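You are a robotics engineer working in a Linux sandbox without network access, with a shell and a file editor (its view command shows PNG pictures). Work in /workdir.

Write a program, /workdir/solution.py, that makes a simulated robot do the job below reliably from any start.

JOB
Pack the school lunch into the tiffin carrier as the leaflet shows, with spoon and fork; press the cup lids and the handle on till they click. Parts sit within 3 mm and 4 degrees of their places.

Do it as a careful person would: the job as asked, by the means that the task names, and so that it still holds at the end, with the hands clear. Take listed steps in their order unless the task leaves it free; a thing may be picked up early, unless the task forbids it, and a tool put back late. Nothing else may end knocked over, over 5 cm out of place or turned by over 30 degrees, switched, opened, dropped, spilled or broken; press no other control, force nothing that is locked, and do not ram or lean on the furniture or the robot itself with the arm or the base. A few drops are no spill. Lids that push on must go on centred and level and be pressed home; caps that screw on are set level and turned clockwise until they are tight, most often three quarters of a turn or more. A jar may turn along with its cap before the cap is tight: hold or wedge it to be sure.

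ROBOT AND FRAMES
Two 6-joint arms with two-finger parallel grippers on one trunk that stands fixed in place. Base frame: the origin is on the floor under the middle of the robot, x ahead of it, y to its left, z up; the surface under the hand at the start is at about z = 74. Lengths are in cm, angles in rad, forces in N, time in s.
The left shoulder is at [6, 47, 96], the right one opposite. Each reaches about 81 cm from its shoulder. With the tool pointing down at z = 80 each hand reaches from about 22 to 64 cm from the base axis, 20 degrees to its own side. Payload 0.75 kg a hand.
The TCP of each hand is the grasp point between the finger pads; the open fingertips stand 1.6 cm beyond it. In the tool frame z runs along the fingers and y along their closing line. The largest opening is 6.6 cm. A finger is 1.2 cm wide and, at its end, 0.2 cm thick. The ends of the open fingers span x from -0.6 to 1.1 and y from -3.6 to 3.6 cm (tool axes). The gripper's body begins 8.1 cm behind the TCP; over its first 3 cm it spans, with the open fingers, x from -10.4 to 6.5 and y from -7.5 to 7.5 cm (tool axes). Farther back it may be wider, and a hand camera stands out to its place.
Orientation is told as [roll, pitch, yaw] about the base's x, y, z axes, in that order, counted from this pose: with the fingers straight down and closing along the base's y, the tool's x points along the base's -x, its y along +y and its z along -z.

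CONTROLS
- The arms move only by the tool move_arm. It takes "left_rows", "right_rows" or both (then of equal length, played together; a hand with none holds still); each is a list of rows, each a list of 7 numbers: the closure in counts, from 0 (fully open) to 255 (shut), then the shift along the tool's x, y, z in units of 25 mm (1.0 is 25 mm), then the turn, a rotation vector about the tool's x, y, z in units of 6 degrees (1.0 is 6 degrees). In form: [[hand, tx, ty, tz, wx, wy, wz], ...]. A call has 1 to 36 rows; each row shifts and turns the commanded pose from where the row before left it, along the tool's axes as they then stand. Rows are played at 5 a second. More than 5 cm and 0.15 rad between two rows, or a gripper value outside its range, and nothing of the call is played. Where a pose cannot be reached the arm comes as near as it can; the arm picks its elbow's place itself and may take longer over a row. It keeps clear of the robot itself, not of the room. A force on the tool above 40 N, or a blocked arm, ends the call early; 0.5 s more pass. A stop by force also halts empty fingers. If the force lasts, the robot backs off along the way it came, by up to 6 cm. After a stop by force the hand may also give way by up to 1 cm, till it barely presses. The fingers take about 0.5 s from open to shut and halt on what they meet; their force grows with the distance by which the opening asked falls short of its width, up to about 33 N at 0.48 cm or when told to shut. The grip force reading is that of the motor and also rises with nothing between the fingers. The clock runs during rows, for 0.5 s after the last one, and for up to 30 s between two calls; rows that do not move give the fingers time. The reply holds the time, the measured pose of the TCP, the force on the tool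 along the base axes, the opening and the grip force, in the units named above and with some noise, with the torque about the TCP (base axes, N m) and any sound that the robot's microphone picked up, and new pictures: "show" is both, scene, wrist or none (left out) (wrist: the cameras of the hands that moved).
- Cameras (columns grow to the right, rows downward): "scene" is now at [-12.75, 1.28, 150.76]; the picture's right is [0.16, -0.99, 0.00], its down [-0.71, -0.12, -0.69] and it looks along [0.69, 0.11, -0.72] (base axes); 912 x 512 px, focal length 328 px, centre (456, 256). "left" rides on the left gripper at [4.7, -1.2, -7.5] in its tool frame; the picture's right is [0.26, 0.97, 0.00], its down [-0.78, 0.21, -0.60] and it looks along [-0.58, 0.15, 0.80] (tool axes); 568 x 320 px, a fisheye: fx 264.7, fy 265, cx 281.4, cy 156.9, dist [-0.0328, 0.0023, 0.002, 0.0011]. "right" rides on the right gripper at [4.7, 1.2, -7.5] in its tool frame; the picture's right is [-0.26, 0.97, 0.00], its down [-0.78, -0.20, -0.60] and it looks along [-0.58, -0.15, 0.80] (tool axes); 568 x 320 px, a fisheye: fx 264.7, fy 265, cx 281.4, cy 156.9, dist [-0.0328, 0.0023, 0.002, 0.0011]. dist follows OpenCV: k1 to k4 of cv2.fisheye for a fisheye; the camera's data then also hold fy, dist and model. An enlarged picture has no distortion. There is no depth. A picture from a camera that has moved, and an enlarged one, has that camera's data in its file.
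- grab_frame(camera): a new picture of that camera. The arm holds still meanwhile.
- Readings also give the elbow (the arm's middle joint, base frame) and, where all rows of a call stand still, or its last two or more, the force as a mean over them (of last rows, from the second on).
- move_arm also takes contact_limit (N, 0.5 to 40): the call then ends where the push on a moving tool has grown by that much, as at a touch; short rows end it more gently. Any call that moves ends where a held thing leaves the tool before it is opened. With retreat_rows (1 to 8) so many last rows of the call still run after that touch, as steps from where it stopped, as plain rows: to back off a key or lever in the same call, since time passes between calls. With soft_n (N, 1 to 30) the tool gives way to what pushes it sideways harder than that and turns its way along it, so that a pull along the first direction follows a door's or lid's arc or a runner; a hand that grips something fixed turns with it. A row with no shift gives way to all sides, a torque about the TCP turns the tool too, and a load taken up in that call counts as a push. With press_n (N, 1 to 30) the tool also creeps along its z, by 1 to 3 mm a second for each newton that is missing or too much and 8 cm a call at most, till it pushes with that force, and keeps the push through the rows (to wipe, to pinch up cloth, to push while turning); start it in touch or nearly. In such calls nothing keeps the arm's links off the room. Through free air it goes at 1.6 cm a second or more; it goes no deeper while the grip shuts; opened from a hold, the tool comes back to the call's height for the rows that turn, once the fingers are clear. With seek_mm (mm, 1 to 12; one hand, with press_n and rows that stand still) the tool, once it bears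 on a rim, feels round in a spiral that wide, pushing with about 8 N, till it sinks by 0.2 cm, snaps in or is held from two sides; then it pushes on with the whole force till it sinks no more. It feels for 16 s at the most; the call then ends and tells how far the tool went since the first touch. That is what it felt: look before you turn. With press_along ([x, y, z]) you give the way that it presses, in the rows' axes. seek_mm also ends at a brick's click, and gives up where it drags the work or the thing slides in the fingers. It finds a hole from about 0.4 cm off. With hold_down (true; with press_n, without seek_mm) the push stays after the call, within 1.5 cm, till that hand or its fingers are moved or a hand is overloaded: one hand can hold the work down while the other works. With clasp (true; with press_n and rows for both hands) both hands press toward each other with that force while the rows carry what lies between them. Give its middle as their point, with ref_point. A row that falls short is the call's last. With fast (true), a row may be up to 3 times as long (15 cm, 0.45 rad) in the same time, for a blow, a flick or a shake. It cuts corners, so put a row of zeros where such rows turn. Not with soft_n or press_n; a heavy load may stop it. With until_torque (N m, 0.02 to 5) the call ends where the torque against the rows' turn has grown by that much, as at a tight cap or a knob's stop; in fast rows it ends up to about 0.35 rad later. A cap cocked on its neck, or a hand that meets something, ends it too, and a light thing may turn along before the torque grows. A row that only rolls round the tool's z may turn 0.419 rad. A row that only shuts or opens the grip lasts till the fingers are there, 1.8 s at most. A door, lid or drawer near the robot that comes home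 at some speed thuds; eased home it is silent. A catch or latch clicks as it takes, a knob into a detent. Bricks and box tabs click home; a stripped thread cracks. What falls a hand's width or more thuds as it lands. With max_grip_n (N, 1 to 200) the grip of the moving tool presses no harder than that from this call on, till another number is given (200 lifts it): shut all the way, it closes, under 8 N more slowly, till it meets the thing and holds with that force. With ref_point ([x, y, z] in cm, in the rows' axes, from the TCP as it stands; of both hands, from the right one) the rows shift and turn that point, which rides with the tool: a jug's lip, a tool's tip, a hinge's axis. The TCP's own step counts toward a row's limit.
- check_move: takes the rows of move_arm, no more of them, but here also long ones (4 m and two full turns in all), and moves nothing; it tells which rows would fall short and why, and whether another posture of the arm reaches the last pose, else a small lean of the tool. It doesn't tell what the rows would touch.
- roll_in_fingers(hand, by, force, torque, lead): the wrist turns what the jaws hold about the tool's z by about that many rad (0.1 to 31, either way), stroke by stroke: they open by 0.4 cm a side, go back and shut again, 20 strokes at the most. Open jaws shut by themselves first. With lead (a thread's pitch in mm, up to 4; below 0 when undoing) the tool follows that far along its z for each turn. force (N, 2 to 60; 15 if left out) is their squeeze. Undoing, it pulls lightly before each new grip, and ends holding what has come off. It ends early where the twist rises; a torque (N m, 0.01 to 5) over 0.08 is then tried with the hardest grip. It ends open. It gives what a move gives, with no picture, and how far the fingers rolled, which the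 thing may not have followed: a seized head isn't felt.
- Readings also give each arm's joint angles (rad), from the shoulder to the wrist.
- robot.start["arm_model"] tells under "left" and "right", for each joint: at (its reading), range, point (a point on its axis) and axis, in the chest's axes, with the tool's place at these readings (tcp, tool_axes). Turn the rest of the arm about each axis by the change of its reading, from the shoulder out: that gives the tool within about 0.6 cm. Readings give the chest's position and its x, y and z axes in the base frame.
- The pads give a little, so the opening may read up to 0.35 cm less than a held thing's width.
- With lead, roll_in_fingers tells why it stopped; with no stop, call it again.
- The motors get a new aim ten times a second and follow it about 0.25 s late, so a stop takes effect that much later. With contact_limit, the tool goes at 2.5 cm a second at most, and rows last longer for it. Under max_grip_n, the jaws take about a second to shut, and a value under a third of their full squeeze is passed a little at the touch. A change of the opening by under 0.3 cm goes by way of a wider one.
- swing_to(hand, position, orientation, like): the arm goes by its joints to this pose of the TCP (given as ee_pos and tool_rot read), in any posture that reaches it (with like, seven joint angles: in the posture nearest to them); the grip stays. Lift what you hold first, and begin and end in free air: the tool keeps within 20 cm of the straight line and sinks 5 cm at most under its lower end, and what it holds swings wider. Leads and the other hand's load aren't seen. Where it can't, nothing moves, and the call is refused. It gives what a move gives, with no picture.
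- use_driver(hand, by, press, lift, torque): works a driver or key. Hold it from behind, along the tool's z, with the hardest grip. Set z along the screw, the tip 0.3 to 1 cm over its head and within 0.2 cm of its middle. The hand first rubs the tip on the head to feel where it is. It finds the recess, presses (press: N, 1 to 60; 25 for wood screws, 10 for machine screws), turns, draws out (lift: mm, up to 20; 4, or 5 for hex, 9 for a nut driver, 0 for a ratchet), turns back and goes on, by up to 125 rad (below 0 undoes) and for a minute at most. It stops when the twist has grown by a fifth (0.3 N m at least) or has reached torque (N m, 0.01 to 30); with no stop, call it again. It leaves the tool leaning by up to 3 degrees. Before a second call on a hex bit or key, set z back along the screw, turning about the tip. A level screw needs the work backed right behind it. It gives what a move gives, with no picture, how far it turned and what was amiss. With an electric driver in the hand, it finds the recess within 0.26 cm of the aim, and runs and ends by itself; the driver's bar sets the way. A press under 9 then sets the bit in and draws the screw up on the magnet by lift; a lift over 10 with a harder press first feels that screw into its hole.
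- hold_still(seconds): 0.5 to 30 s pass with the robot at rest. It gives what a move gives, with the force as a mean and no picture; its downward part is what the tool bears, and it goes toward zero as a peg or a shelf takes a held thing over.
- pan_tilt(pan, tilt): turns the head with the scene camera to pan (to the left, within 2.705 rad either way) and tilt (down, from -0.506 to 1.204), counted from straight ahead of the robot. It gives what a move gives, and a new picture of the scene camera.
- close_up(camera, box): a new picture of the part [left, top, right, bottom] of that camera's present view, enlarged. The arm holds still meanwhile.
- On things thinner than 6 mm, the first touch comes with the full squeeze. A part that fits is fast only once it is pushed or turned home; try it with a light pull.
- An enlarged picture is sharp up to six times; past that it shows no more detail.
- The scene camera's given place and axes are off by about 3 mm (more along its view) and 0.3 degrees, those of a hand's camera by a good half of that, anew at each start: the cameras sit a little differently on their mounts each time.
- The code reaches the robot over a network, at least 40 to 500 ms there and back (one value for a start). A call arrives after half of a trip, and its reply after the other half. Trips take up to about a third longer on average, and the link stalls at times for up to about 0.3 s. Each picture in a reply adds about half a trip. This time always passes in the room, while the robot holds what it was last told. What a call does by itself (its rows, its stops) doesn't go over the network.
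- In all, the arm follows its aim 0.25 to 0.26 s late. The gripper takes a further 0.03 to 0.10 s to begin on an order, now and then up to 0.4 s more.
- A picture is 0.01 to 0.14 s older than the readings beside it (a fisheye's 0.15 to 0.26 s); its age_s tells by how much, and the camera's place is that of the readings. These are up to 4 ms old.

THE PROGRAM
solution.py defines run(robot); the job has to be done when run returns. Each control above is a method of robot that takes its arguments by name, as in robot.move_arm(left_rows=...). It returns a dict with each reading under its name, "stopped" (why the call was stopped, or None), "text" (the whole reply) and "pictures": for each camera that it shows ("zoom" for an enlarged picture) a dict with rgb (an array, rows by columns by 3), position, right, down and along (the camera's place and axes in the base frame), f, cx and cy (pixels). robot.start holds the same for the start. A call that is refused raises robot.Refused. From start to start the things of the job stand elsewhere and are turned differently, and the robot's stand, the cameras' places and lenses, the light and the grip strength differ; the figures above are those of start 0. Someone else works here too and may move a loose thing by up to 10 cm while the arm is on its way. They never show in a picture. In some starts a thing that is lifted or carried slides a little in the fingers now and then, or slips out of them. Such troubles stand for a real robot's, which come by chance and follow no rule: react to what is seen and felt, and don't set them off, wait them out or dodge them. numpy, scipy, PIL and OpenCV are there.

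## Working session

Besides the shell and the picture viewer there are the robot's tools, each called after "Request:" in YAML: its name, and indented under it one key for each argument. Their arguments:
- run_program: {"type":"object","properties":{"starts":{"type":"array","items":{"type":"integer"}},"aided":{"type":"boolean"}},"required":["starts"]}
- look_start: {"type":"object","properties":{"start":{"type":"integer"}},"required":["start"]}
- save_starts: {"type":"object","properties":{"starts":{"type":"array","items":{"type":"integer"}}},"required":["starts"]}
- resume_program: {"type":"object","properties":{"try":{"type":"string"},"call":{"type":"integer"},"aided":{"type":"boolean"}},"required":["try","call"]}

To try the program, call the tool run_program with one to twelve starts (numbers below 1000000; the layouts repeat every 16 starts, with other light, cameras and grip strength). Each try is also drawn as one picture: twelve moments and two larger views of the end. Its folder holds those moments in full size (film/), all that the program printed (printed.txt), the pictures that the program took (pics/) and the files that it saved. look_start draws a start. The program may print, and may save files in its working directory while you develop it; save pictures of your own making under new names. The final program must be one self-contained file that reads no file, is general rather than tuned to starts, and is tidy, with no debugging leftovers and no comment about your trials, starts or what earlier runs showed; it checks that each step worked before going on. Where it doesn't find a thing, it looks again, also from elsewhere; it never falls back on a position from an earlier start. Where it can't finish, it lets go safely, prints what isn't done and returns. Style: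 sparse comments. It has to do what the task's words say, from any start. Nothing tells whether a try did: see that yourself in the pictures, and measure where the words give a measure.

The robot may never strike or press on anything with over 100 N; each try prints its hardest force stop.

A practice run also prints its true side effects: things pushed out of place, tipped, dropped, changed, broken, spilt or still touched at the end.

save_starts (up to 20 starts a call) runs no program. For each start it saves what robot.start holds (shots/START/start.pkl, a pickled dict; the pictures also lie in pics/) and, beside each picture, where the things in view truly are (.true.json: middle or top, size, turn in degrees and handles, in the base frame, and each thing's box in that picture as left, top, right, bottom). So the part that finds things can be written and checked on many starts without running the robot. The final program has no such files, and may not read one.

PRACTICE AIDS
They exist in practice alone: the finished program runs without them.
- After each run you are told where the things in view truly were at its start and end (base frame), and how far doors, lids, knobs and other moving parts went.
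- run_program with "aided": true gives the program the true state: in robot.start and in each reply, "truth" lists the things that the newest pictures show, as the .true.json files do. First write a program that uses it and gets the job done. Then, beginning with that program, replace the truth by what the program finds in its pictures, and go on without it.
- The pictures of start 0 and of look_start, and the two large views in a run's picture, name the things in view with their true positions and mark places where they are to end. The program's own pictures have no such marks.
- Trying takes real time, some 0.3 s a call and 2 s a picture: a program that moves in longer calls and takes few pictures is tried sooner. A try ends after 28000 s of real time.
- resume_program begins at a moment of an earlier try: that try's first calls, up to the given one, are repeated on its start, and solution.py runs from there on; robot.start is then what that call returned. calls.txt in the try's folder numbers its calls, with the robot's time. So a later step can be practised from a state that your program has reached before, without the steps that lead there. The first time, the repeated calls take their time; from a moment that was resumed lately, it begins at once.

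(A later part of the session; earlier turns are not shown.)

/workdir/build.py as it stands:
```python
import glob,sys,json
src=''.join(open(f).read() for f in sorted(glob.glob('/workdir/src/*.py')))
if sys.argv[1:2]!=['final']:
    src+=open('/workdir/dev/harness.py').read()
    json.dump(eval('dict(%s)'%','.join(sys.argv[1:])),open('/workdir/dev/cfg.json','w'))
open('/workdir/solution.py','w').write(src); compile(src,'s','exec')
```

```bash
cd /workdir
python3 build.py
```

```text
(no output)
```

Request:
run_program:
  starts: [3,4,6,12]
  aided: true

```text
start 3: the program ran to its end; ended at 479 s after 169 calls; force stops 0; side effects: none; picture: runs/015_start3/film.png
truly, at the start (base frame, cm): tiffin carrier frame middle [52.9, 22.5, 83.8], turned -90.0 degrees; noodle tin middle [59.5, 38.7, 76.8], turned 89.0 degrees; plain tin middle [56.0, 53.4, 76.8], turned 98.0 degrees; divided tin middle [59.1, 5.7, 76.8], turned 106.0 degrees; tiffin carrier lid middle [59.4, -11.0, 75.4], turned 88.0 degrees; boiled egg half middle [30.5, 30.1, 75.0], turned -145.0 degrees; boiled egg half middle [47.3, 34.8, 75.0], turned -93.0 degrees; sweet rice fritter middle [28.8, 44.6, 75.4], turned 18.0 degrees; sweet rice fritter middle [32.6, 38.1, 75.9], turned 105.0 degrees; sweet rice fritter middle [37.8, 48.5, 75.8], turned -54.0 degrees; sweet rice fritter middle [32.5, 60.0, 75.4], turned -30.0 degrees; stew cup middle [32.7, 2.2, 75.5], turned -165.0 degrees; sauce cup middle [44.4, 5.8, 75.5], turned 37.0 degrees; tiffin spoon middle [34.7, -8.1, 81.1], turned -89.0 degrees; tiffin fork middle [41.1, -8.0, 81.1], turned -89.0 degrees; carrier handle middle [40.6, 23.1, 76.4], turned 85.0 degrees
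truly, at the end (base frame, cm): tiffin carrier frame middle [52.9, 22.6, 83.8], turned -90.0 degrees; noodle tin middle [52.9, 22.5, 77.2], turned 20.0 degrees; plain tin middle [53.0, 22.5, 82.2], turned 6.0 degrees; divided tin middle [59.1, 5.7, 76.8], turned 106.0 degrees; tiffin carrier lid middle [59.4, -11.0, 75.4], turned 88.0 degrees; sweet rice fritter middle [28.8, 44.6, 75.4], turned 18.0 degrees; sweet rice fritter middle [32.6, 38.1, 75.9], turned 105.0 degrees; sweet rice fritter middle [37.8, 48.5, 75.8], turned -54.0 degrees; sweet rice fritter middle [32.5, 60.0, 75.4], turned -30.0 degrees; stew cup middle [32.7, 2.2, 75.5], turned -165.0 degrees; sauce cup middle [53.1, 19.8, 81.7], turned -3.0 degrees; tiffin spoon middle [34.7, -8.1, 81.1], turned -89.0 degrees; tiffin fork middle [41.1, -8.0, 81.1], turned -89.0 degrees; carrier handle middle [40.6, 23.1, 76.4], turned 85.0 degrees; teal cup lid middle [31.5, 13.0, 74.6], turned -59.0 degrees; teal cup lid middle [32.8, -15.9, 74.6], turned 56.0 degrees
Trying again: move_arm was refused: row 13 steps farther than a row can; nothing moved.
Trying again: move_arm was refused: row 1 steps farther than a row can; nothing moved.
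Trying again: move_arm was refused: row 1 steps farther than a row can; nothing moved.
Trying again: move_arm was refused: row 1 steps farther than a row can; nothing moved.
Trying again: move_arm was refused: row 1 steps farther than a row can; nothing moved.
Trying again: move_arm was refused: row 1 steps farther than a row can; nothing moved.
Trying again: move_arm was refused: row 1 steps farther than a row can; nothing moved.
Trying again: move_arm was refused: row 1 steps farther than a row can; nothing moved.
Stopping: the stew cup does not get to its place
The left hand is not clear: move_arm was refused: row 1 steps farther than a row can; nothing moved.
left: ['stew cup', 'cup lid', 'cup lid', 'divided tin', 'fritter', 'fritter', 'fritter', 'fritter', 'lid', 'handle', 'spoon', 'fork']

start 4: the program ran to its end; ended at 199 s after 73 calls; force stops 0; side effects: none; picture: runs/015_start4/film.png
truly, at the start (base frame, cm): tiffin carrier frame middle [52.9, 22.5, 83.8], turned -90.0 degrees; noodle tin middle [59.8, 40.2, 76.8], turned 87.0 degrees; plain tin middle [53.7, 55.7, 76.8], turned 93.0 degrees; divided tin middle [61.1, 5.1, 76.8], turned 102.0 degrees; tiffin carrier lid middle [50.0, -10.0, 75.4], turned 91.0 degrees; boiled egg half middle [48.9, 38.9, 75.0], turned 88.0 degrees; boiled egg half middle [29.5, 26.8, 75.0], turned -84.0 degrees; sweet rice fritter middle [34.5, 53.3, 75.8], turned -73.0 degrees; sweet rice fritter middle [43.7, 28.9, 75.4], turned -165.0 degrees; sweet rice fritter middle [40.6, 57.3, 75.6], turned -60.0 degrees; sweet rice fritter middle [29.1, 35.5, 75.4], turned -84.0 degrees; stew cup middle [39.2, 12.3, 75.5], turned -173.0 degrees; sauce cup middle [32.7, 3.8, 75.5], turned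 -47.0 degrees; tiffin spoon middle [33.5, -7.8, 81.1], turned -72.0 degrees; tiffin fork middle [39.6, -5.8, 81.1], turned -72.0 degrees; carrier handle middle [36.6, 25.3, 76.4], turned 73.0 degrees
truly, at the end (base frame, cm): tiffin carrier frame middle [52.9, 22.5, 83.8], turned -90.0 degrees; noodle tin middle [52.9, 22.5, 77.2], turned 46.0 degrees; plain tin middle [53.7, 55.7, 76.8], turned 93.0 degrees; divided tin middle [61.1, 5.1, 76.8], turned 102.0 degrees; tiffin carrier lid middle [50.0, -10.0, 75.4], turned 91.0 degrees; boiled egg half middle [48.9, 38.9, 75.0], turned 88.0 degrees; boiled egg half middle [29.5, 26.8, 75.0], turned -84.0 degrees; sweet rice fritter middle [34.5, 53.3, 75.8], turned -73.0 degrees; sweet rice fritter middle [43.7, 28.9, 75.4], turned -165.0 degrees; sweet rice fritter middle [40.6, 57.3, 75.6], turned -60.0 degrees; sweet rice fritter middle [29.1, 35.5, 75.4], turned -84.0 degrees; stew cup middle [39.2, 12.3, 75.5], turned -173.0 degrees; sauce cup middle [32.7, 3.8, 75.5], turned -47.0 degrees; tiffin spoon middle [33.5, -7.8, 81.1], turned -72.0 degrees; tiffin fork middle [39.6, -5.8, 81.1], turned -72.0 degrees; carrier handle middle [36.6, 25.3, 76.4], turned 73.0 degrees
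Trying again: something has been moved.
Trying again: move_arm was refused: row 17 steps farther than a row can; nothing moved.
Trying again: move_arm was refused: row 1 steps farther than a row can; nothing moved.
Trying again: move_arm was refused: row 1 steps farther than a row can; nothing moved.
Trying again: move_arm was refused: row 1 steps farther than a row can; nothing moved.
Trying again: move_arm was refused: row 1 steps farther than a row can; nothing moved.
Trying again: move_arm was refused: row 1 steps farther than a row can; nothing moved.
Trying again: move_arm was refused: row 1 steps farther than a row can; nothing moved.
Trying again: move_arm was refused: row 1 steps farther than a row can; nothing moved.
Stopping: the egg does not get to its place
The left hand is not clear: move_arm was refused: row 1 steps farther than a row can; nothing moved.
left: ['egg', 'egg', 'plain tin', 'sauce cup', 'stew cup', 'cup lid', 'cup lid', 'divided tin', 'fritter', 'fritter', 'fritter', 'fritter', 'lid', 'handle', 'spoon', 'fork']

start 6: the program did not end by itself; ended at 77 s after 27 calls; force stops 0; side effects: none; picture: runs/015_start6/film.png
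truly, at the start (base frame, cm): tiffin carrier frame middle [53.6, 23.1, 83.8], turned -88.0 degrees; noodle tin middle [60.4, 39.4, 76.8], turned 90.0 degrees; plain tin middle [52.9, 53.4, 76.8], turned 91.0 degrees; divided tin middle [57.9, 5.5, 76.8], turned 110.0 degrees; tiffin carrier lid middle [52.4, -9.0, 75.4], turned 90.0 degrees; boiled egg half middle [41.1, 10.1, 75.0], turned 167.0 degrees; boiled egg half middle [37.2, 38.0, 75.3], turned -179.0 degrees; sweet rice fritter middle [32.0, 25.1, 75.4], turned -6.0 degrees; sweet rice fritter middle [38.7, 44.6, 75.8], turned 49.0 degrees; sweet rice fritter middle [32.6, 60.4, 75.4], turned -36.0 degrees; sweet rice fritter middle [39.0, 51.7, 75.8], turned -73.0 degrees; stew cup middle [45.9, 2.7, 75.5], turned 66.0 degrees; sauce cup middle [33.4, -16.2, 75.5], turned -153.0 degrees; tiffin spoon middle [34.2, -8.2, 81.1], turned -90.0 degrees; tiffin fork middle [40.6, -8.2, 81.1], turned -90.0 degrees; carrier handle middle [39.6, 23.1, 76.4], turned -84.0 degrees
truly, at the end (base frame, cm): tiffin carrier frame middle [53.6, 23.1, 83.8], turned -88.0 degrees; noodle tin middle [60.4, 39.4, 76.8], turned 90.0 degrees; plain tin middle [52.9, 53.4, 76.8], turned 91.0 degrees; divided tin middle [57.9, 5.5, 76.8], turned 110.0 degrees; tiffin carrier lid middle [52.4, -9.0, 75.4], turned 90.0 degrees; boiled egg half middle [41.1, 10.1, 75.0], turned 167.0 degrees; boiled egg half middle [37.2, 38.0, 75.3], turned -179.0 degrees; sweet rice fritter middle [32.0, 25.1, 75.4], turned -6.0 degrees; sweet rice fritter middle [38.7, 44.6, 75.8], turned 49.0 degrees; sweet rice fritter middle [32.6, 60.4, 75.4], turned -36.0 degrees; sweet rice fritter middle [39.0, 51.7, 75.8], turned -73.0 degrees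; stew cup middle [45.9, 2.7, 75.5], turned 66.0 degrees; sauce cup middle [33.4, -16.2, 75.5], turned -153.0 degrees; tiffin spoon middle [34.2, -8.2, 81.1], turned -90.0 degrees; tiffin fork middle [40.6, -8.2, 81.1], turned -90.0 degrees; carrier handle middle [39.6, 23.1, 76.4], turned -84.0 degrees

start 12: the program ran to its end; ended at 199 s after 69 calls; force stops 0; side effects: none; picture: runs/015_start12/film.png
truly, at the start (base frame, cm): tiffin carrier frame middle [52.9, 22.5, 83.8], turned -90.0 degrees; noodle tin middle [59.0, 39.6, 76.8], turned 85.0 degrees; plain tin middle [58.0, 55.5, 76.8], turned 92.0 degrees; divided tin middle [57.9, 5.5, 76.8], turned 110.0 degrees; tiffin carrier lid middle [57.7, -10.8, 75.4], turned 91.0 degrees; boiled egg half middle [34.9, 40.9, 75.3], turned -105.0 degrees; boiled egg half middle [40.9, 38.4, 75.3], turned -90.0 degrees; sweet rice fritter middle [39.1, 59.9, 75.4], turned 160.0 degrees; sweet rice fritter middle [31.1, 22.7, 75.4], turned 43.0 degrees; sweet rice fritter middle [31.6, 29.5, 75.4], turned 177.0 degrees; sweet rice fritter middle [36.6, 51.0, 75.8], turned 154.0 degrees; stew cup middle [41.0, 9.2, 75.5], turned -133.0 degrees; sauce cup middle [40.0, -0.8, 75.5], turned 59.0 degrees; tiffin spoon middle [33.8, -11.4, 81.1], turned -69.0 degrees; tiffin fork middle [39.8, -9.1, 81.1], turned -69.0 degrees; carrier handle middle [40.8, 21.9, 76.4], turned -81.0 degrees
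truly, at the end (base frame, cm): tiffin carrier frame middle [53.1, 22.4, 83.8], turned -90.0 degrees; noodle tin middle [53.0, 22.5, 77.2], turned 97.0 degrees; plain tin middle [58.0, 55.5, 76.8], turned 92.0 degrees; divided tin middle [57.9, 5.5, 76.8], turned 110.0 degrees; tiffin carrier lid middle [57.7, -10.8, 75.4], turned 91.0 degrees; boiled egg half middle [34.9, 40.9, 75.3], turned -105.0 degrees; boiled egg half middle [40.9, 38.4, 75.3], turned -90.0 degrees; sweet rice fritter middle [39.1, 59.9, 75.4], turned 160.0 degrees; sweet rice fritter middle [31.1, 22.7, 75.4], turned 43.0 degrees; sweet rice fritter middle [31.6, 29.5, 75.4], turned 177.0 degrees; sweet rice fritter middle [36.6, 51.0, 75.8], turned 154.0 degrees; stew cup middle [41.0, 9.2, 75.5], turned -133.0 degrees; sauce cup middle [40.0, -0.8, 75.5], turned 59.0 degrees; tiffin spoon middle [33.8, -11.4, 81.1], turned -69.0 degrees; tiffin fork middle [39.8, -9.1, 81.1], turned -69.0 degrees; carrier handle middle [40.8, 21.9, 76.4], turned -81.0 degrees
Trying again: move_arm was refused: row 19 steps farther than a row can; nothing moved.
Trying again: move_arm was refused: row 1 steps farther than a row can; nothing moved.
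Trying again: move_arm was refused: row 1 steps farther than a row can; nothing moved.
Trying again: move_arm was refused: row 1 steps farther than a row can; nothing moved.
Trying again: move_arm was refused: row 1 steps farther than a row can; nothing moved.
Trying again: move_arm was refused: row 1 steps farther than a row can; nothing moved.
Trying again: move_arm was refused: row 1 steps farther than a row can; nothing moved.
Trying again: move_arm was refused: row 1 steps farther than a row can; nothing moved.
Stopping: the egg does not get to its place
The left hand is not clear: move_arm was refused: row 1 steps farther than a row can; nothing moved.
left: ['egg', 'egg', 'plain tin', 'sauce cup', 'stew cup', 'cup lid', 'cup lid', 'divided tin', 'fritter', 'fritter', 'fritter', 'fritter', 'lid', 'handle', 'spoon', 'fork']
```

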